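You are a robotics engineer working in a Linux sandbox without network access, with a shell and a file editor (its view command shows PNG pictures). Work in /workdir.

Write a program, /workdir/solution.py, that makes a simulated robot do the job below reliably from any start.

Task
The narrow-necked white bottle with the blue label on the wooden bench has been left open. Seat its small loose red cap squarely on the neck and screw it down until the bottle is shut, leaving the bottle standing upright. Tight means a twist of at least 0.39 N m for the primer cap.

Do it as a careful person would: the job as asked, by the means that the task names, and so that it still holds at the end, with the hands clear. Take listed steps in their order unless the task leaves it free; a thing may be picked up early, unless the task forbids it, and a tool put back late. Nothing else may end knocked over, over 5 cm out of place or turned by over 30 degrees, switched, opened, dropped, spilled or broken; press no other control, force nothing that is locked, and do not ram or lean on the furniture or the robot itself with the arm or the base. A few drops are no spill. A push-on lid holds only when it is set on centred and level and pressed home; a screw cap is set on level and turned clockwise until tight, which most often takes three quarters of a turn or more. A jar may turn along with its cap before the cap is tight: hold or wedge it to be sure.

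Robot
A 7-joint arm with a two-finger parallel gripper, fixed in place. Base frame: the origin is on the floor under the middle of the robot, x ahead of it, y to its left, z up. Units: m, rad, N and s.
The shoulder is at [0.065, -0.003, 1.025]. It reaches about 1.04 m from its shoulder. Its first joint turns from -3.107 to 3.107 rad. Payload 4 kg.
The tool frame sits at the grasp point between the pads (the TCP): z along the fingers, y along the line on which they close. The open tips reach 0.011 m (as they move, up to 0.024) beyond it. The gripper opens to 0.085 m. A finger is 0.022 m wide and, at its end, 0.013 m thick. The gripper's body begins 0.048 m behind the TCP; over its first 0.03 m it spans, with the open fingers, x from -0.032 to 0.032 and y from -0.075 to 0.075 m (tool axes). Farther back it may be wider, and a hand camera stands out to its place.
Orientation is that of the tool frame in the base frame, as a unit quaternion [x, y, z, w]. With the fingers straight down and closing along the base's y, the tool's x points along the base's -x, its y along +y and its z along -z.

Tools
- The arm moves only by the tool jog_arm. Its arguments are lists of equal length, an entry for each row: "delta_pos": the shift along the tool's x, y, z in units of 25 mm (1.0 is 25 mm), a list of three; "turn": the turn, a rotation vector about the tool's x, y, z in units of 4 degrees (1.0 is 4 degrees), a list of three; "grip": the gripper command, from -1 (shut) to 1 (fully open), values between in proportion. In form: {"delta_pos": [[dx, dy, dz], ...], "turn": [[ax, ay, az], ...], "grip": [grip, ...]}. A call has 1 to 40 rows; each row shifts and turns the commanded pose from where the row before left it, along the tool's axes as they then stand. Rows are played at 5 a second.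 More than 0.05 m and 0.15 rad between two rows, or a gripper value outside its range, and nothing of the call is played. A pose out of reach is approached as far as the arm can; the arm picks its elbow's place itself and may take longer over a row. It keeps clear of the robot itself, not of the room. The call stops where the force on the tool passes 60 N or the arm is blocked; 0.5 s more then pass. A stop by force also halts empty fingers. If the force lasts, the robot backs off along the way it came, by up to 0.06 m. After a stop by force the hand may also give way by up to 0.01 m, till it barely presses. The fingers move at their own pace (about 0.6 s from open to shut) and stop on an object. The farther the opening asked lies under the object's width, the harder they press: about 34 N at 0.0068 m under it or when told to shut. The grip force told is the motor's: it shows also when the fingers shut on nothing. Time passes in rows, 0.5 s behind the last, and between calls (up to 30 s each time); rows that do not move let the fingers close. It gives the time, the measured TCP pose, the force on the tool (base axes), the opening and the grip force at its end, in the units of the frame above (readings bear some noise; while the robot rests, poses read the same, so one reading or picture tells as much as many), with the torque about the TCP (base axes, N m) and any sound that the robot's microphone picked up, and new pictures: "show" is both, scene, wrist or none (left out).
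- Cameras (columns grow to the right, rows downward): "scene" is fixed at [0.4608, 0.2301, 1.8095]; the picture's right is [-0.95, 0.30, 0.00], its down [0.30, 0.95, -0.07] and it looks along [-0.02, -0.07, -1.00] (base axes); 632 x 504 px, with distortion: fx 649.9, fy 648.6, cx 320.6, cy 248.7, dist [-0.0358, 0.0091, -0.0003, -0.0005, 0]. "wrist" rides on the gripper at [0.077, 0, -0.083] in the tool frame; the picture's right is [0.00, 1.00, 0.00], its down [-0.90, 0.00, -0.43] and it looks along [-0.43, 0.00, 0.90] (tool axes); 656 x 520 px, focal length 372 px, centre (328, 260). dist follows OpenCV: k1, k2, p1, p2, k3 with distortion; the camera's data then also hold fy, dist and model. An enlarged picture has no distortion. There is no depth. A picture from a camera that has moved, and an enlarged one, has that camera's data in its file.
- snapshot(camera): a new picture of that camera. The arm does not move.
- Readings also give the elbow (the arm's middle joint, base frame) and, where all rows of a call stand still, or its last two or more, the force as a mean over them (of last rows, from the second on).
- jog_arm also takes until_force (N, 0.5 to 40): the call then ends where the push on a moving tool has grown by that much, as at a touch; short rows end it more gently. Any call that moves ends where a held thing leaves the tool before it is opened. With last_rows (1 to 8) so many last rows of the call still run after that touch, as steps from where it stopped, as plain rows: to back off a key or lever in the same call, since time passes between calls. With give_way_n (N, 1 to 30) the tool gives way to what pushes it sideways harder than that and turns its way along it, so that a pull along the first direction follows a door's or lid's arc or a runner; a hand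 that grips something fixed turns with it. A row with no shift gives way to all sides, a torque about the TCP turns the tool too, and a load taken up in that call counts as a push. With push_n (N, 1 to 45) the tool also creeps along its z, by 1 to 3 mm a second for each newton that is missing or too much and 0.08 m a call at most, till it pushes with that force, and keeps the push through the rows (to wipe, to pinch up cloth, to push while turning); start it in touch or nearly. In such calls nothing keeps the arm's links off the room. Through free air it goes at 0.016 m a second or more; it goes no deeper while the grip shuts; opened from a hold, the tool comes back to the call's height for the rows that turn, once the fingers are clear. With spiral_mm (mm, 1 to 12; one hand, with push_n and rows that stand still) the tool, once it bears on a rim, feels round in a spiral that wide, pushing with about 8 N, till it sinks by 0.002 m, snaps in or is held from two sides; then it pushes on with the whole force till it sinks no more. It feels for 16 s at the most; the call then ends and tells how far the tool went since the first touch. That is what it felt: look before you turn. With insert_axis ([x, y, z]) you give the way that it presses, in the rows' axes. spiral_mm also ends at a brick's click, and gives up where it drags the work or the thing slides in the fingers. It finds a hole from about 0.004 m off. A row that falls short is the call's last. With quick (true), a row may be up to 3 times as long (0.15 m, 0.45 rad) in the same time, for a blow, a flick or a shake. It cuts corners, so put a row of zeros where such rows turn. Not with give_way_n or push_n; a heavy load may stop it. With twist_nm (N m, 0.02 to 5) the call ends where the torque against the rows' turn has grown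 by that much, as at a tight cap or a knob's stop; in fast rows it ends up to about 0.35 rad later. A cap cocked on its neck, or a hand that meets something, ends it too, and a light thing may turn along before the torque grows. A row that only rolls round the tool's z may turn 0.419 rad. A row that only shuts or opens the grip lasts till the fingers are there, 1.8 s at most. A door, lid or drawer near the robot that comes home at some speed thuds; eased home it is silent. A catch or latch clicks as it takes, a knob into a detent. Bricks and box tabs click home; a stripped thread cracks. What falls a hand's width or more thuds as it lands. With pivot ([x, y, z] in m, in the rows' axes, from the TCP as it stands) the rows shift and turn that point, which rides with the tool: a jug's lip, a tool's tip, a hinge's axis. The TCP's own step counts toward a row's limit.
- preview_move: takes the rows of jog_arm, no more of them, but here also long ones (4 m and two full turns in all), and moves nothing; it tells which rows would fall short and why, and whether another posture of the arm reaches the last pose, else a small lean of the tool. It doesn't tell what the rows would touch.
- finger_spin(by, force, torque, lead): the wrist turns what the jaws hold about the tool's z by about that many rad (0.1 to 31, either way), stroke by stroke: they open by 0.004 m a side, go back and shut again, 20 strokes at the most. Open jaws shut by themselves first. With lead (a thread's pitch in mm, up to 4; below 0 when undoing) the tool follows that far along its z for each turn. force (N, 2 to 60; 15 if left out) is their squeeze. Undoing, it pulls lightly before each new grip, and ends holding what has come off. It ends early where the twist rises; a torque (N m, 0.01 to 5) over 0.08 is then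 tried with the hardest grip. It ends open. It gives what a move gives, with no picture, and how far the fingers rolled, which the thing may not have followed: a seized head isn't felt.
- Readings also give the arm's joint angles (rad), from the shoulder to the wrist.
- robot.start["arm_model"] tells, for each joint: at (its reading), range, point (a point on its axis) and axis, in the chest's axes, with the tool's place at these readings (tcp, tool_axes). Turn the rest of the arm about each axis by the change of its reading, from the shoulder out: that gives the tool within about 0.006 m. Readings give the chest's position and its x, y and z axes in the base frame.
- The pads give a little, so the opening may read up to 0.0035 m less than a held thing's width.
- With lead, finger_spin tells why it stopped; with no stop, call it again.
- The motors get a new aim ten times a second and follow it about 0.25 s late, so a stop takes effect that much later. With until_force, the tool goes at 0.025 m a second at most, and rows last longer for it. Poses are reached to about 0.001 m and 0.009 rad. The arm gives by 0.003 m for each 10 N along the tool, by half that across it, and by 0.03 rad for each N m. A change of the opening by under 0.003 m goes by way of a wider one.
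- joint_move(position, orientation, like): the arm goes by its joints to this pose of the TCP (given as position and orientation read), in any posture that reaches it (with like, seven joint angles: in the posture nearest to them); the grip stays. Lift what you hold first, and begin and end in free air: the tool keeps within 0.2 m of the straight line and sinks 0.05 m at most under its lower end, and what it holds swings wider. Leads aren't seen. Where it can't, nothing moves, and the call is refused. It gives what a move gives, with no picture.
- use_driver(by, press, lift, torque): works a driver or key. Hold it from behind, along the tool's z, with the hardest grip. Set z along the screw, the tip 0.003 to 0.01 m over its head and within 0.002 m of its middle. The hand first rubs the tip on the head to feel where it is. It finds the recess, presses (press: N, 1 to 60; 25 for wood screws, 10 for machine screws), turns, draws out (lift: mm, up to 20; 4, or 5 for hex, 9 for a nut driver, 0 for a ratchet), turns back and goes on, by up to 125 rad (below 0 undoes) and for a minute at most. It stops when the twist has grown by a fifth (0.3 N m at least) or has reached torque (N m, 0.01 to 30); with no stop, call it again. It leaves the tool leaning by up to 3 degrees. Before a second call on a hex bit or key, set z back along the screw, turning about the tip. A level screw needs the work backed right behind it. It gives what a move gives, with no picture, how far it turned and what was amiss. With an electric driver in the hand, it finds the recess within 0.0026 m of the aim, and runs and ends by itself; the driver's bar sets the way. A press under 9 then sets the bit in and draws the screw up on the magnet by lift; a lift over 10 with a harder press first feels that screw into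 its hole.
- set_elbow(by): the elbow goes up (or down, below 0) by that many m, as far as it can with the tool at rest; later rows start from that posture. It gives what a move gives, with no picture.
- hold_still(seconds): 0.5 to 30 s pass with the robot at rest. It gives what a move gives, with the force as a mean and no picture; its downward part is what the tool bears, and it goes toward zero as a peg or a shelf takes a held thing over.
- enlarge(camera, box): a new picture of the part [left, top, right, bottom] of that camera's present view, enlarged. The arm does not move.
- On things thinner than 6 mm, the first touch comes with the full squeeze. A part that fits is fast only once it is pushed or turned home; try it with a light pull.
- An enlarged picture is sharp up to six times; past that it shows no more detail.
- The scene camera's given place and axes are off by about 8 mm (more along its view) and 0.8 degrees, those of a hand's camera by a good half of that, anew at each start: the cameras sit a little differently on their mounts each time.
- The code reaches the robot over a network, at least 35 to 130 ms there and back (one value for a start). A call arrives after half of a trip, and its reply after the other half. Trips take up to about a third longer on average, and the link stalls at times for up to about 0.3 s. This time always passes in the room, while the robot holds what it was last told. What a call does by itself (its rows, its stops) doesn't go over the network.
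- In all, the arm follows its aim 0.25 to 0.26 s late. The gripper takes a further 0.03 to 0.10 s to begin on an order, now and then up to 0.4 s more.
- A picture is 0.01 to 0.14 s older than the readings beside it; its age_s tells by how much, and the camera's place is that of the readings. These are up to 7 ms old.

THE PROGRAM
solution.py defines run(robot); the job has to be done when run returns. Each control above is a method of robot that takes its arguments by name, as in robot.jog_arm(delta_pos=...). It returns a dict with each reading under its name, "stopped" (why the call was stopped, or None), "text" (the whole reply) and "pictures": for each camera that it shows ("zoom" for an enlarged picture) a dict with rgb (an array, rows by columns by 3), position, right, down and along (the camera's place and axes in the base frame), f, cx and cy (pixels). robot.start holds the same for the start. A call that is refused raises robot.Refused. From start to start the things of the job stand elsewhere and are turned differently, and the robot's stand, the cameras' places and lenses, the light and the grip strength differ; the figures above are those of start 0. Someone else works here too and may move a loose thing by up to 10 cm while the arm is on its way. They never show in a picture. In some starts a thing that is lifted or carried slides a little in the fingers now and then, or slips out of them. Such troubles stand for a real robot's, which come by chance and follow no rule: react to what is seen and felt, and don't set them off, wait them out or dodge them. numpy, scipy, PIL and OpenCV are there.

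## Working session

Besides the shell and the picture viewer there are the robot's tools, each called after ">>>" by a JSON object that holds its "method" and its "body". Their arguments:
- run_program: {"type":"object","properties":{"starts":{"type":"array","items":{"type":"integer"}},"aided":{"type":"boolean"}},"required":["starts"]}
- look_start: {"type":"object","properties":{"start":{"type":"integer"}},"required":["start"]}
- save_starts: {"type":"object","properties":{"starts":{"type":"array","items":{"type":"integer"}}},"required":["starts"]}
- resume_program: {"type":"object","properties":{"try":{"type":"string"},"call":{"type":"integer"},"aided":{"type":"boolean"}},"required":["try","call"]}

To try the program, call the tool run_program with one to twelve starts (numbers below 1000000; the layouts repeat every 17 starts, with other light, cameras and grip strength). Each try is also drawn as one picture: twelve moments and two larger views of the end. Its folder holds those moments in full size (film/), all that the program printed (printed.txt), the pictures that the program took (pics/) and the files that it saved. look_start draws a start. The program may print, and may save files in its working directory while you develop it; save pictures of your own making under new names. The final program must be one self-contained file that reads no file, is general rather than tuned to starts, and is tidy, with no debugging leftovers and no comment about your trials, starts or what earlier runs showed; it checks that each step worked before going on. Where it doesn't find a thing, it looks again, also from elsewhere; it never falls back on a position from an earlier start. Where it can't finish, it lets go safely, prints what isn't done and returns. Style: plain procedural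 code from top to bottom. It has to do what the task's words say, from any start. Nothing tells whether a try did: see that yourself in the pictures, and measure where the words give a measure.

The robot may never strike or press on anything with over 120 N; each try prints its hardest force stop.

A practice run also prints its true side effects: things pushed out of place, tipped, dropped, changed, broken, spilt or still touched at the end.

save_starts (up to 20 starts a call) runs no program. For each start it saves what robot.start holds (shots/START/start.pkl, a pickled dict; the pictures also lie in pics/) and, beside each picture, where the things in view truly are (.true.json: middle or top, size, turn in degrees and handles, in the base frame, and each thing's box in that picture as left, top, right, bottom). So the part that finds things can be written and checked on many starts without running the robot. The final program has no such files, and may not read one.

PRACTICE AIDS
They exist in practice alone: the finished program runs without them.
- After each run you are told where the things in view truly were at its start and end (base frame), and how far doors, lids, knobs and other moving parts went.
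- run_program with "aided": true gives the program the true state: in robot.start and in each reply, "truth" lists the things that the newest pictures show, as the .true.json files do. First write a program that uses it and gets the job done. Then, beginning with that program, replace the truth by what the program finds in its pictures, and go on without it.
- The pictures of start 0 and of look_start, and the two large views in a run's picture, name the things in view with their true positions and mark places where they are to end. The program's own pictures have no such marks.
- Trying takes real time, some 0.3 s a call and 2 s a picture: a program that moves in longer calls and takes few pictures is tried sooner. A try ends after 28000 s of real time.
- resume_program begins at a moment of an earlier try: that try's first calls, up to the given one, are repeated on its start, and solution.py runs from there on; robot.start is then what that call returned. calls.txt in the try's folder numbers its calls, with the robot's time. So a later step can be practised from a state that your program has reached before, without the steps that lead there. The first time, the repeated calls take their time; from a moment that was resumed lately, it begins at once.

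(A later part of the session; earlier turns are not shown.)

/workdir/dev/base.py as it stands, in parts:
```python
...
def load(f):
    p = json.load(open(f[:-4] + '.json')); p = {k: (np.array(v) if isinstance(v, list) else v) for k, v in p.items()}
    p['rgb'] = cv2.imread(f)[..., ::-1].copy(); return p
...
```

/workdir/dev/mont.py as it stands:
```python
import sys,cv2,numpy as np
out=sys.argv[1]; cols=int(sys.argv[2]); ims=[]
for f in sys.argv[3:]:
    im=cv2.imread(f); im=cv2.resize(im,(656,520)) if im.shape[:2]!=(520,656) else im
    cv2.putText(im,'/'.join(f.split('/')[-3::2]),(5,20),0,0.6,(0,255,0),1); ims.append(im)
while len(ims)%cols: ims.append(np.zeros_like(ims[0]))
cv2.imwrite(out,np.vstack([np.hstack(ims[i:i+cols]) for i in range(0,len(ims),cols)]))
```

```bash
cd /workdir; for s in 16; do echo "=== $s"; cut -c1-290 runs/012_start$s/printed.txt | grep -v "DEV mount"  | sed -n 18,135p | sed 's/TRUE//; s/ T=[^w]*w=/ w=/' ; done
```

```text
=== 16
13 see_mouth>see_mouth>close_up enlarge  [('bottle', [0.597, 0.372, 0.934], -21.0, 0), ('cap', [0.587, 0.276, 0.858], -45.0, 0)]
DEV mouth [0.5964 0.3722 1.0182]
14 calibrate>travel>move  t=19.2 p=[0.5888, 0.3715, 1.0602] yaw=123.1 lean=[ 9.6 -0.3] F=[0.1, 0.13, -0.05] w=0.0853 g=0.0 J=[0.75, 0.77, 0.27, 0.68, -0.09, 1.56, -1.57]
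15 see_mouth>see_mouth>close_up enlarge  [('bottle', [0.597, 0.372, 0.934], -21.0, 0), ('cap', [0.587, 0.276, 0.858], -45.0, 0)]
DEV mouth [0.5965 0.372  1.0168]
DEV calibrated True [0.5966 0.372  1.0171] [4.2 0.7 2.3] [-0.66  0.06  0.58]
16 travel>rise>move  t=20.5 p=[0.5893, 0.3727, 1.0869] yaw=122.9 lean=[12.3  1.4] F=[-0.1, -0.1, -0.4] w=0.0853 g=0.1 J=[0.76, 0.73, 0.27, 0.7, -0.09, 1.54, -1.57]
17 look_from>travel>move  t=22.3 p=[0.5965, 0.3721, 1.1904] yaw=122.4 lean=[18.1 13.1] F=[0.18, -0.03, 0.35] w=0.0853 g=0.1 J=[0.68, 0.59, 0.23, 0.65, -0.17, 1.51, -1.54]
18 find_cap>look_from>snapshot snapshot  [('bottle', [0.597, 0.372, 0.934], -21.0, 0), ('cap', [0.587, 0.276, 0.858], -45.0, 0)]
19 cap_in_view>see_loose_cap>close_up enlarge  [('bottle', [0.597, 0.372, 0.934], -21.0, 0), ('cap', [0.587, 0.276, 0.858], -45.0, 0)]
DEV loose cap [0.5874 0.2745 0.8571] [0. 0. 1.] 0.12
20 pick_cap>travel>move  t=24.8 p=[0.5885, 0.2739, 1.0969] yaw=129.3 lean=[1.8 0.9] F=[-0.01, -0.1, -0.11] w=0.0853 g=0.0 J=[0.55, 0.72, 0.22, 0.65, -0.14, 1.74, -1.3]
21 put_cap_on>pick_cap>snapshot snapshot  [('bottle', [0.597, 0.372, 0.934], -21.0, 0), ('cap', [0.587, 0.276, 0.858], -45.0, 0)]
22 cap_in_view>see_loose_cap>close_up enlarge  [('bottle', [0.597, 0.372, 0.934], -21.0, 0), ('cap', [0.587, 0.276, 0.858], -45.0, 0)]
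DEV loose cap [0.5874 0.2754 0.8571] [0. 0. 1.] 0.08
23 put_cap_on>pick_cap>move {'until_force': 4} t=34.4 p=[0.5865, 0.2744, 0.9037] yaw=129.4 lean=[-0.  -0.1] F=[-0.19, -0.22, 0.4] w=0.0555 g=0.1 J=[0.57, 0.79, 0.2, 1.14, -0.15, 1.23, -1.27]
24 pick_cap>see_loose_cap>close_up enlarge  [('bottle', [0.597, 0.372, 0.934], -21.0, 0), ('cap', [0.587, 0.276, 0.858], -45.0, 0)]
DEV loose cap [0.5863 0.2764 0.8571] [0. 0. 1.] 0.14
25 pick_cap>grip_cap>move {'until_force': 5} t=37.3 p=[0.5875, 0.2755, 0.8772] yaw=129.4 lean=[-0.  -0.1] F=[-0.07, -0.13, -0.16] w=0.0555 g=0.0 J=[0.58, 0.82, 0.19, 1.17, -0.15, 1.17, -1.26]
26 grip_cap>settle>nudge  t=38.5 p=[0.5865, 0.2766, 0.8742] yaw=129.4 lean=[-0.  -0.1] F=[0.02, -0.15, 0.1] w=0.0555 g=0.0 J=[0.58, 0.82, 0.19, 1.18, -0.15, 1.16, -1.26]
27 pick_cap>grip_cap>set_opening  t=39.8 p=[0.5865, 0.2766, 0.8741] yaw=129.4 lean=[-0.  -0.1] F=[0.14, -0.09, -0.08] w=0.0313 g=38.1 J=[0.58, 0.82, 0.19, 1.18, -0.15, 1.16, -1.26]
28 travel>rise>move  t=42.0 p=[0.5866, 0.2764, 1.0842] yaw=129.4 lean=[1.  0.5] F=[-0.1, 0.1, -0.6] w=0.0313 g=36.3 J=[0.55, 0.72, 0.21, 0.68, -0.14, 1.73, -1.3]
29 seat_cap>travel>move  t=43.8 p=[0.573, 0.3773, 1.0879] yaw=136.4 lean=[7.2 5.1] F=[-0.02, 0.6, -0.27] w=0.0313 g=36.1 J=[0.7, 0.73, 0.18, 0.67, -0.13, 1.6, -1.34]
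30 see_mouth>see_mouth>close_up enlarge  [('bottle', [0.597, 0.372, 0.934], -21.0, 0), ('cap', [0.575, 0.378, 1.079], -43.0, 9)]
DEV mouth [0.5967 0.372  1.0171]
31 seat_cap>see_held_cap>close_up enlarge  [('bottle', [0.597, 0.372, 0.934], -21.0, 0), ('cap', [0.575, 0.378, 1.079], -43.0, 9)]
DEV held [0.11 0.06 9.33] -0.4 [0.5742 0.378  1.0787] 3e-05
32 seat_cap>lower_onto_neck>move {'until_force': 3} t=47.8 p=[0.5957, 0.3736, 1.0405] yaw=134.7 lean=[-0.  -0.1] F=[-0.18, -0.16, 0.2] w=0.0313 g=36.2 J=[0.63, 1.01, 0.18, 0.24, -0.16, 1.9, -1.37]
33 lower_onto_neck>settle>nudge  t=48.9 p=[0.5977, 0.3725, 1.0411] yaw=134.7 lean=[-0.  -0.1] F=[-0.15, 0.15, -0.09] w=0.0313 g=35.6 J=[0.62, 1.02, 0.18, 0.21, -0.16, 1.92, -1.37]
34 lower_onto_neck>settle>nudge  t=50.1 p=[0.5964, 0.3723, 1.0409] yaw=134.7 lean=[-0.  -0.1] F=[-0.09, 0.04, 0.18] w=0.0313 g=36.0 J=[0.63, 1.0, 0.18, 0.24, -0.16, 1.9, -1.37]
35 lower_onto_neck>settle>nudge  t=51.2 p=[0.5967, 0.3723, 1.0404] yaw=134.7 lean=[-0.  -0.1] F=[0.1, 0.04, 0.14] w=0.0313 g=36.6 J=[0.63, 1.0, 0.18, 0.24, -0.16, 1.9, -1.37]
36 seat_cap>lower_onto_neck>nudge  t=52.6 p=[0.5968, 0.3723, 1.0389] yaw=134.7 lean=[-0.  -0.1] F=[-0.03, 0.19, -0.51] w=0.0313 g=36.2 J=[0.63, 1.0, 0.18, 0.26, -0.16, 1.89, -1.37]
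37 seat_cap>lower_onto_neck>nudge  t=54.0 p=[0.5967, 0.372, 1.038] yaw=134.7 lean=[-0.  -0.1] F=[0.09, 0.09, -0.15] w=0.0313 g=36.0 J=[0.63, 1.0, 0.18, 0.27, -0.16, 1.88, -1.37]
38 seat_cap>lower_onto_neck>nudge  t=55.4 p=[0.5967, 0.3721, 1.036] yaw=134.7 lean=[-0.  -0.1] F=[0.15, 0.2, -0.01] w=0.0313 g=36.1 J=[0.63, 0.99, 0.18, 0.29, -0.16, 1.87, -1.37]
39 seat_cap>lower_onto_neck>nudge  t=56.7 p=[0.5967, 0.3722, 1.035] yaw=134.7 lean=[-0.  -0.1] F=[-0.09, 0.0, -0.36] w=0.0313 g=36.5 J=[0.63, 0.99, 0.18, 0.3, -0.16, 1.86, -1.36]
40 seat_cap>lower_onto_neck>nudge  t=58.1 p=[0.5966, 0.372, 1.0339] yaw=134.7 lean=[-0.  -0.1] F=[-0.17, 0.03, -0.15] w=0.0313 g=36.1 J=[0.63, 0.99, 0.18, 0.3, -0.16, 1.86, -1.36]
41 seat_cap>lower_onto_neck>nudge  t=59.4 p=[0.5974, 0.3719, 1.0321] yaw=134.7 lean=[-0.  -0.1] F=[0.01, 0.14, -0.53] w=0.0313 g=36.3 J=[0.63, 0.99, 0.18, 0.31, -0.16, 1.85, -1.36]
42 seat_cap>lower_onto_neck>nudge  t=60.8 p=[0.5973, 0.3719, 1.0312] yaw=134.7 lean=[-0.  -0.1] F=[-0.16, 0.14, -0.14] w=0.0313 g=36.1 J=[0.63, 0.98, 0.18, 0.32, -0.16, 1.84, -1.36]
43 seat_cap>lower_onto_neck>nudge  t=62.2 p=[0.5974, 0.3719, 1.0303] yaw=134.7 lean=[-0.  -0.1] F=[-0.1, 0.23, -0.31] w=0.0313 g=36.2 J=[0.63, 0.98, 0.18, 0.32, -0.16, 1.84, -1.36]
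44 seat_cap>lower_onto_neck>nudge  t=63.5 p=[0.5971, 0.3719, 1.0283] yaw=134.7 lean=[-0.  -0.1] F=[-0.09, -0.13, -0.18] w=0.0313 g=36.2 J=[0.63, 0.98, 0.18, 0.34, -0.15, 1.83, -1.36]
45 seat_cap>lower_onto_neck>nudge  t=64.9 p=[0.5968, 0.3724, 1.0271] yaw=134.7 lean=[-0.  -0.1] F=[0.09, -0.31, 0.18] w=0.0313 g=35.6 J=[0.64, 0.97, 0.18, 0.35, -0.15, 1.82, -1.36]
46 seat_cap>lower_onto_neck>nudge  t=66.2 p=[0.5966, 0.3725, 1.0256] yaw=134.7 lean=[-0.  -0.1] F=[-0.02, -0.27, -0.5] w=0.0313 g=36.2 J=[0.64, 0.97, 0.18, 0.36, -0.15, 1.82, -1.36]
47 seat_cap>lower_onto_neck>nudge  t=67.6 p=[0.5964, 0.3725, 1.0255] yaw=134.7 lean=[-0.  -0.1] F=[-0.37, 0.54, 1.62] w=0.0313 g=36.1 J=[0.64, 0.97, 0.18, 0.36, -0.15, 1.81, -1.36]
DEV lowered 8.9 [-0.37  0.54  1.62] [0.5967 0.372  1.0344]
48 put_cap_on>seat_cap>set_opening  t=68.8 p=[0.5966, 0.3721, 1.0242] yaw=134.7 lean=[-0.  -0.1] F=[-0.16, -0.04, 0.42] w=0.0549 g=0.1 J=[0.64, 0.97, 0.18, 0.38, -0.15, 1.8, -1.36]
49 travel>rise>move  t=70.0 p=[0.5961, 0.3712, 1.0851] yaw=134.8 lean=[8.7 6.3] F=[-0.5, -0.6, 0.3] w=0.0549 g=0.0 J=[0.66, 0.74, 0.18, 0.66, -0.14, 1.56, -1.34]
50 see_capped_neck>travel>move  t=76.9 p=[0.6296, 0.3634, 1.0848] yaw=1.4 lean=[12.5  8.6] F=[0.1, 0.04, -0.11] w=0.0549 g=0.0 J=[0.41, 0.78, -0.48, 0.67, 0.36, 1.48, 2.46]
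51 over_capped_neck>see_capped_neck>close_up enlarge  [('bottle', [0.596, 0.373, 0.934], -20.0, 0), ('cap', [0.596, 0.373, 1.016], -44.0, 0)]
52 see_capped_neck>travel>move  t=78.6 p=[0.5881, 0.367, 1.076] yaw=1.7 lean=[7.3 5.1] F=[-0.43, 0.16, 0.15] w=0.0549 g=0.1 J=[0.46, 0.78, -0.48, 0.67, 0.35, 1.59, 2.43]
53 over_capped_neck>see_capped_neck>close_up enlarge  [('bottle', [0.596, 0.373, 0.934], -20.0, 0), ('cap', [0.596, 0.373, 1.016], -44.0, 0)]
DEV capped [0.5957 0.3724 1.0167] over mouth [-1.01  0.44 -0.41] 0.05
54 run_down>grip_cap>move {'until_force': 5} t=82.1 p=[0.594, 0.372, 1.0363] yaw=1.1 lean=[-0.3 -0. ] F=[0.26, 0.14, 0.26] w=0.0549 g=0.0 J=[0.55, 1.01, -0.43, 0.29, 0.38, 1.87, 2.49]
55 grip_cap>settle>nudge  t=83.2 p=[0.5965, 0.3726, 1.0337] yaw=1.1 lean=[-0.3 -0. ] F=[0.03, 0.02, 0.28] w=0.0549 g=0.1 J=[0.55, 1.02, -0.43, 0.28, 0.38, 1.87, 2.49]
56 grip_cap>settle>nudge  t=84.4 p=[0.5965, 0.3727, 1.0336] yaw=1.1 lean=[-0.3 -0. ] F=[0.18, 0.19, 0.06] w=0.0549 g=0.0 J=[0.55, 1.02, -0.43, 0.28, 0.38, 1.87, 2.49]
57 grip_cap>settle>nudge  t=85.5 p=[0.5965, 0.3727, 1.0336] yaw=1.1 lean=[-0.3 -0. ] F=[-0.06, 0.08, 0.12] w=0.0549 g=0.0 J=[0.55, 1.02, -0.43, 0.28, 0.38, 1.87, 2.49]
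58 grip_cap>settle>nudge  t=86.7 p=[0.5965, 0.3727, 1.0336] yaw=1.1 lean=[-0.3 -0. ] F=[-0.02, 0.05, 0.02] w=0.0549 g=0.1 J=[0.55, 1.02, -0.43, 0.28, 0.38, 1.87, 2.49]
59 grip_cap>settle>nudge  t=87.9 p=[0.5957, 0.3716, 1.0332] yaw=1.1 lean=[-0.3 -0. ] F=[0.09, 0.0, -0.1] w=0.0549 g=0.1 J=[0.55, 1.01, -0.43, 0.29, 0.38, 1.87, 2.49]
60 grip_cap>settle>nudge  t=89.0 p=[0.5959, 0.3715, 1.0336] yaw=1.1 lean=[-0.3 -0. ] F=[-0.31, 0.14, 0.1] w=0.0549 g=0.1 J=[0.55, 1.01, -0.43, 0.29, 0.38, 1.87, 2.49]
61 run_down>grip_cap>set_opening  t=90.4 p=[0.5959, 0.3729, 1.0335] yaw=1.1 lean=[-0.2 -0. ] F=[0.03, -0.07, -0.02] w=0.031 g=37.7 J=[0.55, 1.01, -0.43, 0.28, 0.38, 1.87, 2.49]
62 run_down {'push_n': 18} t=92.2 p=[0.595, 0.3723, 1.0336] yaw=1.1 lean=[0.3 0.3] F=[0.72, 0.07, 13.7] w=0.031 g=37.6 J=[0.54, 0.99, -0.44, 0.34, 0.37, 1.83, 2.48]
63 run_down>ease>nudge {'push_n': 18} t=93.5 p=[0.5949, 0.3721, 1.0337] yaw=1.1 lean=[0.3 0.3] F=[0.41, -0.05, 18.0] w=0.031 g=37.8 J=[0.54, 0.99, -0.44, 0.35, 0.37, 1.82, 2.47]
64 run_down>twist {'push_n': 18, 'twist_nm': 0.11} t=95.3 p=[0.5954, 0.3721, 1.0331] yaw=-38.9 lean=[0.2 0.3] F=[1.0, 0.8, 17.8] w=0.031 g=38.1 J=[0.55, 0.98, -0.35, 0.34, 0.3, 1.83, 1.79]
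65 run_down>ease>nudge {'push_n': 18} t=96.7 p=[0.5957, 0.3725, 1.0331] yaw=-39.0 lean=[0.1 0.1] F=[0.51, 0.37, 18.37] w=0.031 g=37.6 J=[0.55, 0.99, -0.35, 0.33, 0.3, 1.84, 1.79]
66 run_down>twist {'push_n': 18, 'twist_nm': 0.11} t=98.4 p=[0.5958, 0.3723, 1.0326] yaw=-78.6 lean=[0.1 0.1] F=[-0.3, -0.5, 17.1] w=0.031 g=37.5 J=[0.56, 0.99, -0.28, 0.32, 0.24, 1.84, 1.12]
67 run_down>ease>nudge {'push_n': 18} t=99.8 p=[0.5958, 0.3723, 1.0326] yaw=-78.7 lean=[0.1 0.1] F=[0.14, 0.14, 17.94] w=0.031 g=37.5 J=[0.56, 0.99, -0.28, 0.33, 0.24, 1.83, 1.11]
68 run_down>twist {'push_n': 18, 'twist_nm': 0.11} t=101.6 p=[0.5956, 0.3725, 1.032] yaw=-119.0 lean=[ 0.2 -0. ] F=[-0.6, -0.8, 18.2] w=0.031 g=37.6 J=[0.58, 0.98, -0.2, 0.33, 0.17, 1.83, 0.42]
69 run_down>ease>nudge {'push_n': 18} t=102.9 p=[0.596, 0.3724, 1.0319] yaw=-119.0 lean=[0. 0.] F=[-0.75, -0.08, 17.88] w=0.031 g=37.9 J=[0.58, 0.99, -0.2, 0.32, 0.17, 1.84, 0.42]
70 run_down>twist {'push_n': 18, 'twist_nm': 0.11} t=104.7 p=[0.5959, 0.3725, 1.0315] yaw=-158.9 lean=[0. 0.] F=[-1.7, 0.7, 16.1] w=0.031 g=37.6 J=[0.59, 0.99, -0.12, 0.32, 0.1, 1.84, -0.26]
71 run_down>ease>nudge {'push_n': 18} t=106.0 p=[0.5958, 0.3726, 1.0315] yaw=-159.0 lean=[0. 0.] F=[-0.61, -0.17, 18.02] w=0.031 g=37.9 J=[0.59, 0.98, -0.12, 0.32, 0.1, 1.83, -0.26]
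72 run_down>twist {'push_n': 18, 'twist_nm': 0.11} t=107.8 p=[0.5957, 0.3729, 1.0314] yaw=161.0 lean=[0. 0.] F=[0.5, 0.4, 17.1] w=0.031 g=37.8 J=[0.6, 0.98, -0.04, 0.32, 0.04, 1.83, -0.95]
73 run_down>ease>nudge {'push_n': 18} t=109.2 p=[0.5957, 0.3729, 1.0314] yaw=161.0 lean=[0. 0.] F=[-0.49, -0.23, 18.51] w=0.031 g=37.4 J=[0.6, 0.98, -0.04, 0.33, 0.04, 1.83, -0.95]
74 run_down>twist {'push_n': 18, 'twist_nm': 0.11} t=110.9 p=[0.5957, 0.373, 1.0309] yaw=121.2 lean=[ 0.1 -0.1] F=[0.0, -0.1, 18.7] w=0.031 g=38.2 J=[0.61, 0.98, 0.04, 0.34, -0.03, 1.83, -1.63]
75 run_down>ease>nudge {'push_n': 18} t=112.3 p=[0.5957, 0.373, 1.0309] yaw=121.2 lean=[ 0.1 -0.1] F=[0.13, 0.41, 18.31] w=0.031 g=37.8 J=[0.61, 0.98, 0.03, 0.34, -0.03, 1.83, -1.63]
76 run_down>twist {'push_n': 18, 'twist_nm': 0.11} t=113.5 p=[0.5961, 0.3725, 1.0309] yaw=110.4 lean=[-0.1 -0.1] F=[-0.4, 0.3, 0.4] w=0.031 g=37.9 J=[0.61, 0.98, 0.06, 0.33, -0.05, 1.83, -1.81]
    !! stopped in row 3: the torque grew by the amount asked; the commanded pose is now the measured one STOPPED= stopped in row 3: the torque grew by the amount asked; the commanded pose is now the measured one
77 run_down>set_opening  t=114.8 p=[0.5967, 0.3733, 1.031] yaw=110.4 lean=[-0.1 -0.1] F=[0.01, 0.18, 0.0] w=0.0554 g=0.1 J=[0.61, 0.99, 0.06, 0.32, -0.05, 1.84, -1.81]
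78 run_down>rise>move  t=116.0 p=[0.595, 0.373, 1.0757] yaw=110.3 lean=[8.7 6.2] F=[0.5, 0.3, -0.6] w=0.0554 g=0.1 J=[0.62, 0.74, 0.05, 0.69, -0.04, 1.52, -1.81]
79 see_capped_neck>travel>move  t=117.8 p=[0.5626, 0.4036, 1.0773] yaw=128.0 lean=[7.6 5.3] F=[-0.12, -0.01, 0.08] w=0.0554 g=0.1 J=[0.68, 0.74, 0.0, 0.68, 0.01, 1.56, -1.58]
80 over_capped_neck>see_capped_neck>close_up enlarge  [('bottle', [0.596, 0.372, 0.934], -25.0, 0), ('cap', [0.596, 0.372, 1.014], 65.0, 0)]
81 see_capped_neck>travel>move  t=119.4 p=[0.5873, 0.3655, 1.0765] yaw=127.6 lean=[7.4 5.3] F=[0.37, -0.23, -0.02] w=0.0554 g=0.1 J=[0.6, 0.73, 0.0, 0.69, -0.0, 1.56, -1.52]
82 over_capped_neck>see_capped_neck>close_up enlarge  [('bottle', [0.596, 0.372, 0.934], -25.0, 0), ('cap', [0.596, 0.372, 1.014], 65.0, 0)]
DEV capped [0.5962 0.3715 1.0145] over mouth [ 0.49 -0.92 -2.55] 0.14
83 tighten>set_opening  t=120.9 p=[0.5873, 0.3655, 1.0764] yaw=127.6 lean=[7.4 5.3] F=[0.05, 0.03, -0.17] w=0.008 g=0.1 J=[0.6, 0.73, 0.0, 0.69, -0.0, 1.56, -1.52]
84 tighten>move  t=122.7 p=[0.5966, 0.3712, 1.0495] yaw=127.7 lean=[-0.1  0.1] F=[-0.04, -0.09, 0.31] w=0.008 g=0.1 J=[0.6, 1.04, 0.02, 0.13, -0.02, 1.97, -1.52]
85 tighten>settle>nudge  t=123.9 p=[0.5968, 0.3713, 1.0505] yaw=127.7 lean=[-0.1  0.1] F=[0.01, -0.05, -0.17] w=0.008 g=0.1 J=[0.6, 1.04, 0.02, 0.12, -0.02, 1.98, -1.52]
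86 tighten>settle>nudge  t=125.1 p=[0.5955, 0.3718, 1.0499] yaw=127.7 lean=[-0.1  0.1] F=[0.13, -0.2, -0.37] w=0.008 g=0.2 J=[0.61, 1.03, 0.02, 0.14, -0.02, 1.96, -1.52]
87 tighten>settle>nudge  t=126.2 p=[0.5955, 0.3719, 1.0499] yaw=127.7 lean=[-0.1  0.1] F=[0.15, 0.24, 0.09] w=0.008 g=0.0 J=[0.61, 1.03, 0.02, 0.14, -0.02, 1.96, -1.52]
88 tighten>settle>nudge  t=127.4 p=[0.5956, 0.3718, 1.0499] yaw=127.7 lean=[-0.1  0.1] F=[0.16, 0.02, 0.14] w=0.008 g=0.0 J=[0.61, 1.03, 0.02, 0.14, -0.02, 1.96, -1.52]
89 tighten>settle>nudge  t=128.6 p=[0.5955, 0.3719, 1.0499] yaw=127.7 lean=[-0.1  0.1] F=[0.08, 0.11, 0.16] w=0.008 g=0.0 J=[0.61, 1.03, 0.02, 0.14, -0.02, 1.96, -1.52]
90 tighten>settle>nudge  t=129.7 p=[0.5971, 0.372, 1.05] yaw=127.7 lean=[-0.1  0.1] F=[-0.23, -0.29, 0.01] w=0.008 g=0.1 J=[0.6, 1.06, 0.02, 0.1, -0.02, 1.99, -1.52]
91 tighten {'push_n': 15} t=131.9 p=[0.5964, 0.3718, 1.0455] yaw=127.7 lean=[0.6 0.6] F=[0.81, 0.68, 11.49] w=0.008 g=0.1 J=[0.61, 0.98, 0.01, 0.29, -0.01, 1.86, -1.52]
92 tighten>ease>nudge {'push_n': 30} t=133.7 p=[0.5964, 0.3717, 1.0452] yaw=127.7 lean=[0.7 0.6] F=[0.85, 0.25, 27.85] w=0.008 g=0.8 J=[0.61, 0.97, 0.01, 0.3, -0.01, 1.86, -1.52]
93 tighten>ease>nudge {'push_n': 30} t=135.4 p=[0.5963, 0.3719, 1.0452] yaw=127.7 lean=[0.6 0.2] F=[0.68, 0.47, 29.74] w=0.008 g=0.0 J=[0.61, 0.99, 0.02, 0.27, -0.01, 1.88, -1.52]
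94 tighten>ease>nudge {'push_n': 45} t=137.2 p=[0.5963, 0.3717, 1.045] yaw=127.7 lean=[0.6 0.4] F=[0.62, -0.06, 42.82] w=0.0085 g=1.4 J=[0.61, 0.98, 0.01, 0.27, -0.01, 1.87, -1.51]
95 tighten>ease>nudge {'push_n': 45} t=138.9 p=[0.5963, 0.3717, 1.0449] yaw=127.7 lean=[0.3 0.1] F=[0.89, 0.71, 45.24] w=0.0085 g=1.3 J=[0.61, 1.0, 0.02, 0.23, -0.01, 1.9, -1.52]
96 tighten>ease>nudge {'push_n': 45} t=140.7 p=[0.5963, 0.3717, 1.0449] yaw=127.7 lean=[0.3 0.1] F=[0.92, 0.25, 45.08] w=0.0085 g=0.9 J=[0.61, 1.0, 0.02, 0.23, -0.01, 1.9, -1.52]
97 tighten>ease>nudge  t=142.1 p=[0.5964, 0.3716, 1.045] yaw=127.8 lean=[0.1 0.1] F=[1.16, 0.54, 48.7] w=0.0085 g=0.9 J=[0.6, 1.02, 0.02, 0.2, -0.02, 1.92, -1.51]
98 tighten>ease>nudge  t=143.4 p=[0.5965, 0.3718, 1.045] yaw=127.8 lean=[0.1 0.1] F=[0.75, -0.1, 49.51] w=0.0082 g=1.0 J=[0.6, 1.02, 0.02, 0.19, -0.02, 1.93, -1.51]
99 tighten>ease>nudge  t=145.3 p=[0.5968, 0.372, 1.0459] yaw=127.8 lean=[0.2 0.2] F=[0.45, 0.0, 52.38] w=0.0082 g=0.1 J=[0.61, 1.0, 0.02, 0.22, -0.02, 1.91, -1.51]
    !! stops so far: 1 | stopped in row 4: the arm was blocked (hand on something outside); the commanded pose is now the measured one STOPPED= stopped in row 4: the arm was blocked (hand on something outside); the commanded pose is now the measured one
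100 tighten>ease>nudge  t=146.7 p=[0.5968, 0.372, 1.046] yaw=127.8 lean=[0.2 0.2] F=[-0.18, -0.89, 3.66] w=0.0082 g=0.0 J=[0.61, 1.0, 0.02, 0.22, -0.02, 1.91, -1.51]
    !! stops so far: 1 STOPPED= None
101 tighten>ease>nudge  t=148.1 p=[0.5961, 0.3716, 1.0456] yaw=127.8 lean=[0.8 0.5] F=[0.32, 0.34, 20.37] w=0.0082 g=0.3 J=[0.61, 0.97, 0.02, 0.3, -0.01, 1.86, -1.51]
    !! stops so far: 1 STOPPED= None
102 tighten>ease>nudge  t=149.4 p=[0.5963, 0.3719, 1.0455] yaw=127.8 lean=[0.8 0.4] F=[-0.3, -0.9, 29.96] w=0.0082 g=0.1 J=[0.61, 0.98, 0.02, 0.29, -0.01, 1.86, -1.51]
    !! stops so far: 1 STOPPED= None
103 tighten>ease>nudge  t=150.8 p=[0.5962, 0.3716, 1.0453] yaw=127.9 lean=[0.6 0.6] F=[-0.19, 0.24, 38.17] w=0.0082 g=0.9 J=[0.61, 0.98, 0.02, 0.28, -0.02, 1.87, -1.51]
    !! stops so far: 1 STOPPED= None
104 tighten>ease>nudge  t=152.1 p=[0.5962, 0.3717, 1.0453] yaw=127.9 lean=[0.5 0.4] F=[0.1, -0.04, 41.66] w=0.0082 g=1.7 J=[0.61, 0.99, 0.02, 0.26, -0.02, 1.88, -1.51]
    !! stops so far: 1 STOPPED= None
105 tighten>twist {'twist_nm': 0.44} t=155.5 p=[0.5958, 0.3717, 1.0452] yaw=113.5 lean=[0.5 0.4] F=[0.0, -0.5, 43.4] w=0.0082 g=1.2 J=[0.61, 0.99, 0.04, 0.27, -0.04, 1.88, -1.76]
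    !! stops so far: 1 STOPPED= None
106 tighten>twist {'twist_nm': 0.05} t=156.5 p=[0.5958, 0.3721, 1.046] yaw=112.6 lean=[0.4 0.2] F=[-1.4, -0.2, 3.0] w=0.0082 g=0.1 J=[0.61, 0.99, 0.04, 0.25, -0.04, 1.89, -1.78]
    !! stops so far: 1 | stopped in row 3: the torque grew by the amount asked; the commanded pose is now the measured one STOPPED= stopped in row 3: the torque grew by the amount asked; the commanded pose is now the measured one
107 tighten>rise>move  t=157.7 p=[0.5966, 0.3722, 1.0762] yaw=112.4 lean=[8.5 5.9] F=[0.7, -0.5, 0.2] w=0.0082 g=0.2 J=[0.62, 0.75, 0.04, 0.67, -0.03, 1.54, -1.77]
    !! stops so far: 1 STOPPED= None
108 tighten>set_opening  t=159.3 p=[0.5967, 0.3721, 1.0765] yaw=112.4 lean=[8.5 6. ] F=[0.01, -0.02, 0.18] w=0.0556 g=0.2 J=[0.62, 0.75, 0.04, 0.67, -0.03, 1.54, -1.77]
    !! stops so far: 1 STOPPED= None
```

```bash
cd /workdir; ls runs/012_start16; grep -h "^start" runs/012_start*/printed.txt; python3 - <<'E'
import pickle, numpy as np, json, glob
for s in range(17):
    d=pickle.load(open(f'shots/{s}/start.pkl','rb'))
    t=json.load(open(glob.glob(f'shots/{s}/pics/*scene.true.json')[0]))
    t=t if isinstance(t,list) else t.get('things',t)
    T={x['name']:x for x in t}
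    sh=np.add(d['chest position'],d['arm_model']['point'][1])
    g=lambda n:(np.round(T[n]['centre'][:2],3).tolist(), round(float(np.linalg.norm(np.array(T[n]['centre'][:2])-sh[:2])),3)) if n in T else None
    print(s,d['position'],np.round(d['joint angles'],2).tolist(),np.round(sh,3),d['chest axes'][0],g('primer bottle'),g('primer cap'))
print(d['arm_model'])
E
```

```text
calls.txt
film
film.png
pics
printed.txt
solution.py
start  TRUE [('bottle', [0.512, 0.235, 0.934], 42.0, 0)]
start  TRUE [('bottle', [0.46, 0.321, 0.934], -97.0, 0), ('cap', [0.587, 0.205, 0.858], -45.0, 0)]
start  TRUE [('bottle', [0.597, 0.372, 0.934], -21.0, 0), ('cap', [0.587, 0.276, 0.858], -45.0, 0)]
start  TRUE [('bottle', [0.389, 0.397, 0.934], 52.0, 0)]
start  TRUE [('bottle', [0.479, 0.202, 0.934], 89.0, 0), ('cap', [0.622, 0.17, 0.858], -45.0, 0)]
start  TRUE [('bottle', [0.275, 0.335, 0.934], -136.0, 0), ('cap', [0.516, 0.205, 0.858], -45.0, 0)]
start  TRUE [('bottle', [0.515, 0.299, 0.934], -45.0, 0), ('cap', [0.658, 0.205, 0.858], -45.0, 0)]
start  TRUE [('bottle', [0.375, 0.297, 0.934], 97.0, 0)]
0 [0.2488, 0.2823, 1.2043] [1.06, 0.08, 0.1, 1.27, -0.01, 1.79, 2.17] [ 0.065 -0.003  1.024] [1.0, 0.0004, 0.0] ([0.512, 0.235], 0.506) None
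1 [0.373, 0.0509, 1.1954] [2.05, -0.44, 1.25, 1.39, 0.43, 1.87, 2.44] [0.065 0.002 1.025] [1.0, 0.0004, 0.0] ([0.46, 0.321], 0.508) ([0.587, 0.205], 0.56)
2 [0.0763, 0.3684, 1.154] [1.57, 0.13, 0.05, 1.37, -0.01, 1.64, 1.63] [ 0.065 -0.     1.025] [1.0, 0.0, 0.0] ([0.389, 0.397], 0.512) None
3 [0.3606, 0.1087, 1.1889] [2.12, -0.3, 1.36, 1.41, 0.3, 1.79, 2.44] [0.065 0.003 1.025] [1.0, 0.0004, 0.0] ([0.479, 0.202], 0.46) ([0.622, 0.17], 0.582)
4 [0.4639, 0.0407, 1.1292] [-0.65, 0.43, -1.21, 1.32, 0.4, 1.66, 2.66] [ 0.057 -0.004  1.025] [1.0, 0.0004, 0.0] ([0.513, 0.176], 0.491) ([0.622, 0.17], 0.592)
5 [0.3582, 0.1167, 1.2134] [2.24, -0.34, 1.35, 1.31, 0.35, 1.88, 2.36] [0.064 0.003 1.025] [1.0, 0.0004, 0.0] ([0.275, 0.335], 0.393) ([0.516, 0.205], 0.495)
6 [0.4239, 0.0004, 1.129] [2.08, -0.57, 1.38, 1.49, 0.57, 1.74, 2.5] [0.065 0.003 1.025] [1.0, 0.0004, 0.0] ([0.515, 0.299], 0.539) ([0.658, 0.205], 0.627)
7 [0.2053, 0.3151, 1.165] [1.18, 0.08, 0.05, 1.4, -0.0, 1.67, 2.01] [ 0.065 -0.002  1.025] [1.0, 0.0, 0.0] ([0.375, 0.297], 0.431) None
8 [0.4354, -0.1801, 1.1291] [-0.11, 0.25, 0.48, 1.32, -0.12, 1.6, -2.57] [ 0.059 -0.005  1.025] [1.0, 0.0004, 0.0] ([0.55, 0.238], 0.548) ([0.587, 0.135], 0.546)
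9 [0.4484, -0.0521, 1.1291] [0.41, 0.2, 0.7, 1.4, -0.13, 1.58, -2.86] [ 0.062 -0.005  1.025] [1.0, 0.0004, 0.0] ([0.522, 0.338], 0.574) ([0.622, 0.17], 0.587)
10 [0.4718, 0.1928, 1.1289] [0.08, 0.4, -0.6, 1.16, 0.22, 1.64, 2.52] [ 0.06  -0.005  1.025] [1.0, 0.0004, 0.0] ([0.465, 0.219], 0.463) ([0.551, 0.17], 0.521)
11 [0.2417, 0.2887, 1.1864] [1.09, 0.07, 0.1, 1.34, -0.01, 1.73, 2.14] [ 0.065 -0.003  1.025] [1.0, 0.0004, 0.0] ([0.408, 0.26], 0.432) None
12 [0.3696, 0.0714, 1.2152] [2.11, -0.37, 1.31, 1.31, 0.38, 1.9, 2.46] [0.065 0.003 1.025] [1.0, 0.0004, 0.0] ([0.335, 0.369], 0.455) ([0.516, 0.205], 0.495)
13 [0.2051, 0.3154, 1.2038] [1.16, 0.1, 0.03, 1.25, -0.0, 1.79, 2.01] [ 0.065 -0.002  1.025] [1.0, 0.0, 0.0] ([0.459, 0.228], 0.457) None
14 [0.2172, 0.3072, 1.1924] [1.12, 0.09, 0.03, 1.3, -0.0, 1.76, 2.05] [ 0.065 -0.002  1.025] [1.0, 0.0, 0.0] ([0.346, 0.301], 0.414) None
15 [0.2164, 0.3077, 1.129] [1.09, 0.07, -0.0, 1.52, 0.0, 1.55, 2.05] [ 0.065 -0.002  1.025] [1.0, 0.0004, 0.0] ([0.47, 0.305], 0.509) None
16 [0.4333, 0.1536, 1.1804] [0.03, 0.26, -0.52, 1.16, 0.13, 1.75, 2.63] [ 0.06  -0.006  1.025] [1.0, 0.0004, 0.0] ([0.597, 0.372], 0.656) ([0.587, 0.276], 0.597)
{'at': [0.03002, 0.26372, -0.51836, 1.15576, 0.13177, 1.75336, 2.63265], 'range': [[-3.05433, 3.05433], [-2.19911, 2.19911], [-3.05433, 3.05433], [0.03491, 2.53073], [-3.05433, 3.05433], [-2.04204, 2.04204], [-3.05433, 3.05433]], 'point': [[0.06, 0.0, -0.1284], [0.0602, -0.0054, 0.0], [0.1152, -0.0101, 0.2031], [0.1668, -0.003, 0.407], [0.3425, 0.1024, 0.4458], [0.4334, 0.1533, 0.4651], [0.4334, 0.1535, 0.2976]], 'axis': [[0.0, 0.0, 1.0], [-0.03, 0.9995, 0.0], [-0.2606, -0.0078, -0.9654], [-0.5042, 0.8539, 0.1292], [-0.8585, -0.4794, -0.182], [-0.4876, 0.8731, 0.0001], [-0.0003, -0.0003, 1.0]], 'slides':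 [False, False, False, False, False, False, False], 'tcp': [0.4334, 0.1535, 0.1556], 'tool_axes': [[-1.0, -0.0004, -0.0003], [-0.0004, 1.0, 0.0003], [0.0003, 0.0003, -1.0]]}
```

View /workdir/start0/pics/000_scene.png

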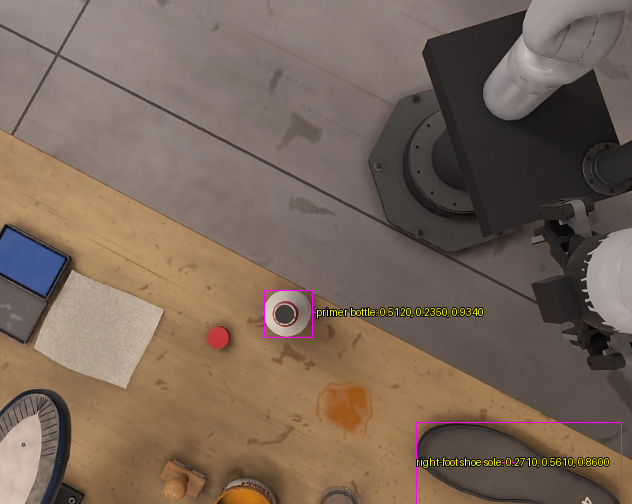

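```bash
cd /workdir; ls runs/012_start5/pics | grep png | tr '\n' ' '; grep -n "loose cap" runs/012_start5/printed.txt | tail -12; grep -c . runs/012_start5/calls.txt; head -5 runs/012_start5/calls.txt | cut -c1-200; for s in 0 2 3 7; do echo == $s; grep -E "DEV (held|lowered|capped|calib)" runs/012_start$s/printed.txt; grep "run_down>twist" runs/012_start$s/printed.txt | sed -n '1p;$p' | cut -c1-150;  grep -B1 "run_down>twist" runs/012_start$s/printed.txt | head -1 | cut -c1-150; done
```

```text
000_scene.png 000_wrist.png 001_wrist.png 003_zoom.png 005_zoom.png 008_zoom.png 010_zoom.png 013_zoom.png 016_zoom.png 019_wrist.png 020_zoom.png 023_wrist.png 024_zoom.png 026_wrist.png 027_zoom.png 029_wrist.png 030_zoom.png 033_wrist.png 034_zoom.png 036_wrist.png 037_zoom.png 040_wrist.png 041_zoom.png 043_wrist.png 044_zoom.png 045_zoom.png 047_wrist.png 048_zoom.png 051_wrist.png 052_zoom.png 055_zoom.png 062_zoom.png 063_wrist.png 065_wrist.png 068_wrist.png 070_wrist.png 072_wrist.png 076_wrist.png 077_zoom.png 079_wrist.png 080_zoom.png 083_zoom.png 090_wrist.png 091_zoom.png 094_wrist.png 095_zoom.png 098_zoom.png 105_wrist.png 106_zoom.png 110_wrist.png 111_zoom.png 114_zoom.png 76:DEV loose cap [0.5192 0.2038 0.8568] [0. 0. 1.] 0.7
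80:DEV loose cap [0.5192 0.2048 0.8568] [0. 0. 1.] 0.76
83:DEV loose cap [0.5162 0.2061 0.8568] [0. 0. 1.] 0.41
110:DEV loose cap [0.5767 0.2721 0.8568] [0. 0. 1.] 0.21
115:DEV loose cap [0.5769 0.272  0.8568] [0. 0. 1.] 0.24
118:DEV loose cap [0.5751 0.2751 0.8568] [0. 0. 1.] 0.37
129:DEV loose cap [0.5762 0.2746 0.8568] [0. 0. 1.] 0.26
136:DEV loose cap [0.5765 0.2746 0.8568] [0. 0. 1.] 0.26
140:DEV loose cap [0.5757 0.2748 0.8568] [0. 0. 1.] 0.27
151:DEV loose cap [0.5769 0.2744 0.8568] [0. 0. 1.] 0.41
158:DEV loose cap [0.5773 0.2745 0.8568] [0. 0. 1.] 0.39
162:DEV loose cap [0.5756 0.2749 0.8568] [0. 0. 1.] 0.29
102
1 0.1 s snapshot
2 2.5 s jog_arm
3 2.6 s enlarge
4 3.6 s jog_arm
5 3.7 s enlarge
== 0
DEV calibrated True [0.5116 0.235  1.0183] [-0.1 -3.4  0.3] [-0.11  0.09  0.17]
DEV held [ 5.500e-01 -1.000e-02  1.647e+01] -0.1 [0.4951 0.2476 1.0719] 2e-05
DEV lowered 8.6 [ 0.62 -0.68  3.1 ] [0.5109 0.2353 1.0427]
DEV capped [0.5112 0.2353 1.0184] over mouth [-0.06  0.34  0.14] 0.25
DEV capped [0.5128 0.2369 1.0156] over mouth [ 1.58  1.63 -2.69] 0.14
DEV capped [0.5131 0.2369 1.0157] over mouth [ 0.29 -0.02 -2.55] 0.12
67 run_down>twist {'push_n': 18, 'twist_nm': 0.11} t=102.7 p=[0.5112, 0.2355, 1.0344] yaw=-57.6 lean=[0.4 0.2] F=[-0.5, 0.0, 18.6] T=[-0.32, 0.18, 0.0
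79 run_down>twist {'push_n': 18, 'twist_nm': 0.11} t=121.6 p=[0.5134, 0.2356, 1.0319] yaw=86.2 lean=[0.1 0.1] F=[-0.3, -0.5, 0.0] T=[0.0, 0.0, 0.02] w
66 run_down>ease>nudge {'push_n': 18} t=100.8 p=[0.5108, 0.2353, 1.0345] yaw=-17.6 lean=[ 0.3 -0.2] F=[-2.81, -1.19, 17.91] T=[-0.23, 0.2, -0.01] w=0.
== 2
DEV calibrated True [0.3888 0.3981 1.0179] [ 4.8  0.5 10.9] [ 0.9   0.22 -0.23]
DEV held [-0.5  -0.15 17.33] -0.7 [0.3938 0.4177 1.0719] 7e-05
DEV lowered 9.6 [-0.23 -0.36  2.48] [0.3888 0.3976 1.0433]
DEV capped [0.3881 0.3968 1.0165] over mouth [-1.03 -1.29 -1.39] 0.09
DEV capped [0.3879 0.3975 1.0144] over mouth [-0.2   0.65 -3.56] 0.06
DEV capped [0.3886 0.3976 1.0141] over mouth [ 0.75  0.08 -3.81] 0.06
70 run_down>twist {'push_n': 18, 'twist_nm': 0.11} t=114.5 p=[0.3887, 0.3968, 1.0329] yaw=-51.2 lean=[0.1 0.2] F=[-1.9, -1.8, 18.0] T=[-0.1, 0.07, 0.0
82 run_down>twist {'push_n': 18, 'twist_nm': 0.11} t=132.8 p=[0.388, 0.3971, 1.0308] yaw=100.9 lean=[-0.2 -0. ] F=[-0.6, 0.0, -1.1] T=[-0.04, 0.12, 0.
69 run_down>ease>nudge {'push_n': 18} t=112.7 p=[0.3885, 0.3966, 1.0334] yaw=-11.3 lean=[0.  0.3] F=[-1.59, -1.22, 18.16] T=[-0.12, 0.21, 0.0] w=0.031
== 3
DEV calibrated True [0.4785 0.2018 1.0171] [-0.  -2.6  7. ] [-0.39 -0.53  0.5 ]
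DEV held [-0.24  0.24 16.61] -0.7 [0.4974 0.2085 1.07  ] 0.00013
DEV lowered 9.2 [-0.69 -0.47  4.12] [0.4782 0.2015 1.0417]
DEV capped [0.4779 0.2016 1.0154] over mouth [-0.54 -0.26 -1.67] 0.05
DEV capped [0.4781 0.2008 1.0133] over mouth [ 0.22 -0.79 -3.84] 0.04
DEV capped [0.478  0.2014 1.0122] over mouth [-0.15  0.67 -4.93] 0.06
61 run_down>twist {'push_n': 18, 'twist_nm': 0.11} t=90.3 p=[0.4779, 0.2017, 1.0325] yaw=-3.2 lean=[ 0.3 -0.1] F=[-0.4, -1.9, 17.5] T=[-0.18, 0.15, 0.
73 run_down>twist {'push_n': 18, 'twist_nm': 0.11} t=108.5 p=[0.4779, 0.2014, 1.0301] yaw=146.2 lean=[ 0.1 -0. ] F=[-0.4, 0.3, 0.4] T=[-0.04, 0.06, 0.
60 run_down>ease>nudge {'push_n': 18} t=88.5 p=[0.4779, 0.2019, 1.033] yaw=36.9 lean=[0.2 0.1] F=[-0.06, -0.87, 17.61] T=[-0.04, 0.02, 0.0] w=0.0314 g
== 7
DEV calibrated True [0.375  0.2968 1.0168] [ 0.7 -1.7 -6.4] [-0.   -0.32 -0.3 ]
DEV held [-0.29 -0.1  14.48] -2.0 [0.3877 0.313  1.0715] 6e-05
DEV lowered 9.2 [-0.5   0.1   2.32] [0.3751 0.2973 1.0392]
DEV capped [0.3734 0.294  1.0155] over mouth [-1.65 -3.01 -1.3 ] 0.09
DEV capped [0.373  0.2932 1.0133] over mouth [-0.34 -0.77 -3.51] 0.06
DEV capped [0.3734 0.2936 1.0129] over mouth [ 0.34  0.34 -3.86] 0.07
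63 run_down>twist {'push_n': 18, 'twist_nm': 0.11} t=99.8 p=[0.3734, 0.2937, 1.0324] yaw=-66.2 lean=[0.  0.3] F=[-2.9, -1.3, 16.7] T=[-0.24, 0.21, 0.0
75 run_down>twist {'push_n': 18, 'twist_nm': 0.11} t=118.3 p=[0.373, 0.2936, 1.0302] yaw=84.1 lean=[-0.  -0.2] F=[0.5, -0.2, 0.6] T=[-0.04, 0.05, 0.04
62 run_down>ease>nudge {'push_n': 18} t=98.0 p=[0.3735, 0.294, 1.0329] yaw=-26.2 lean=[0.  0.1] F=[-1.79, -1.63, 18.24] T=[-0.2, 0.16, 0.04] w=0.0311 
```

```bash
cd /workdir; R=runs/012_start5/pics; python3 dev/mont.py dev/a.png 4 $R/024_zoom.png $R/055_zoom.png $R/077_zoom.png $R/083_zoom.png $R/095_zoom.png $R/098_zoom.png $R/111_zoom.png $R/114_zoom.png; python3 -c "
import cv2; a=cv2.imread('/workdir/dev/a.png'); print(a.shape); cv2.imwrite('/workdir/dev/a.png', cv2.resize(a,None,fx=1400/a.shape[1],fy=1400/a.shape[1],interpolation=cv2.INTER_AREA))"
```

```text
(1040, 2624, 3)
```

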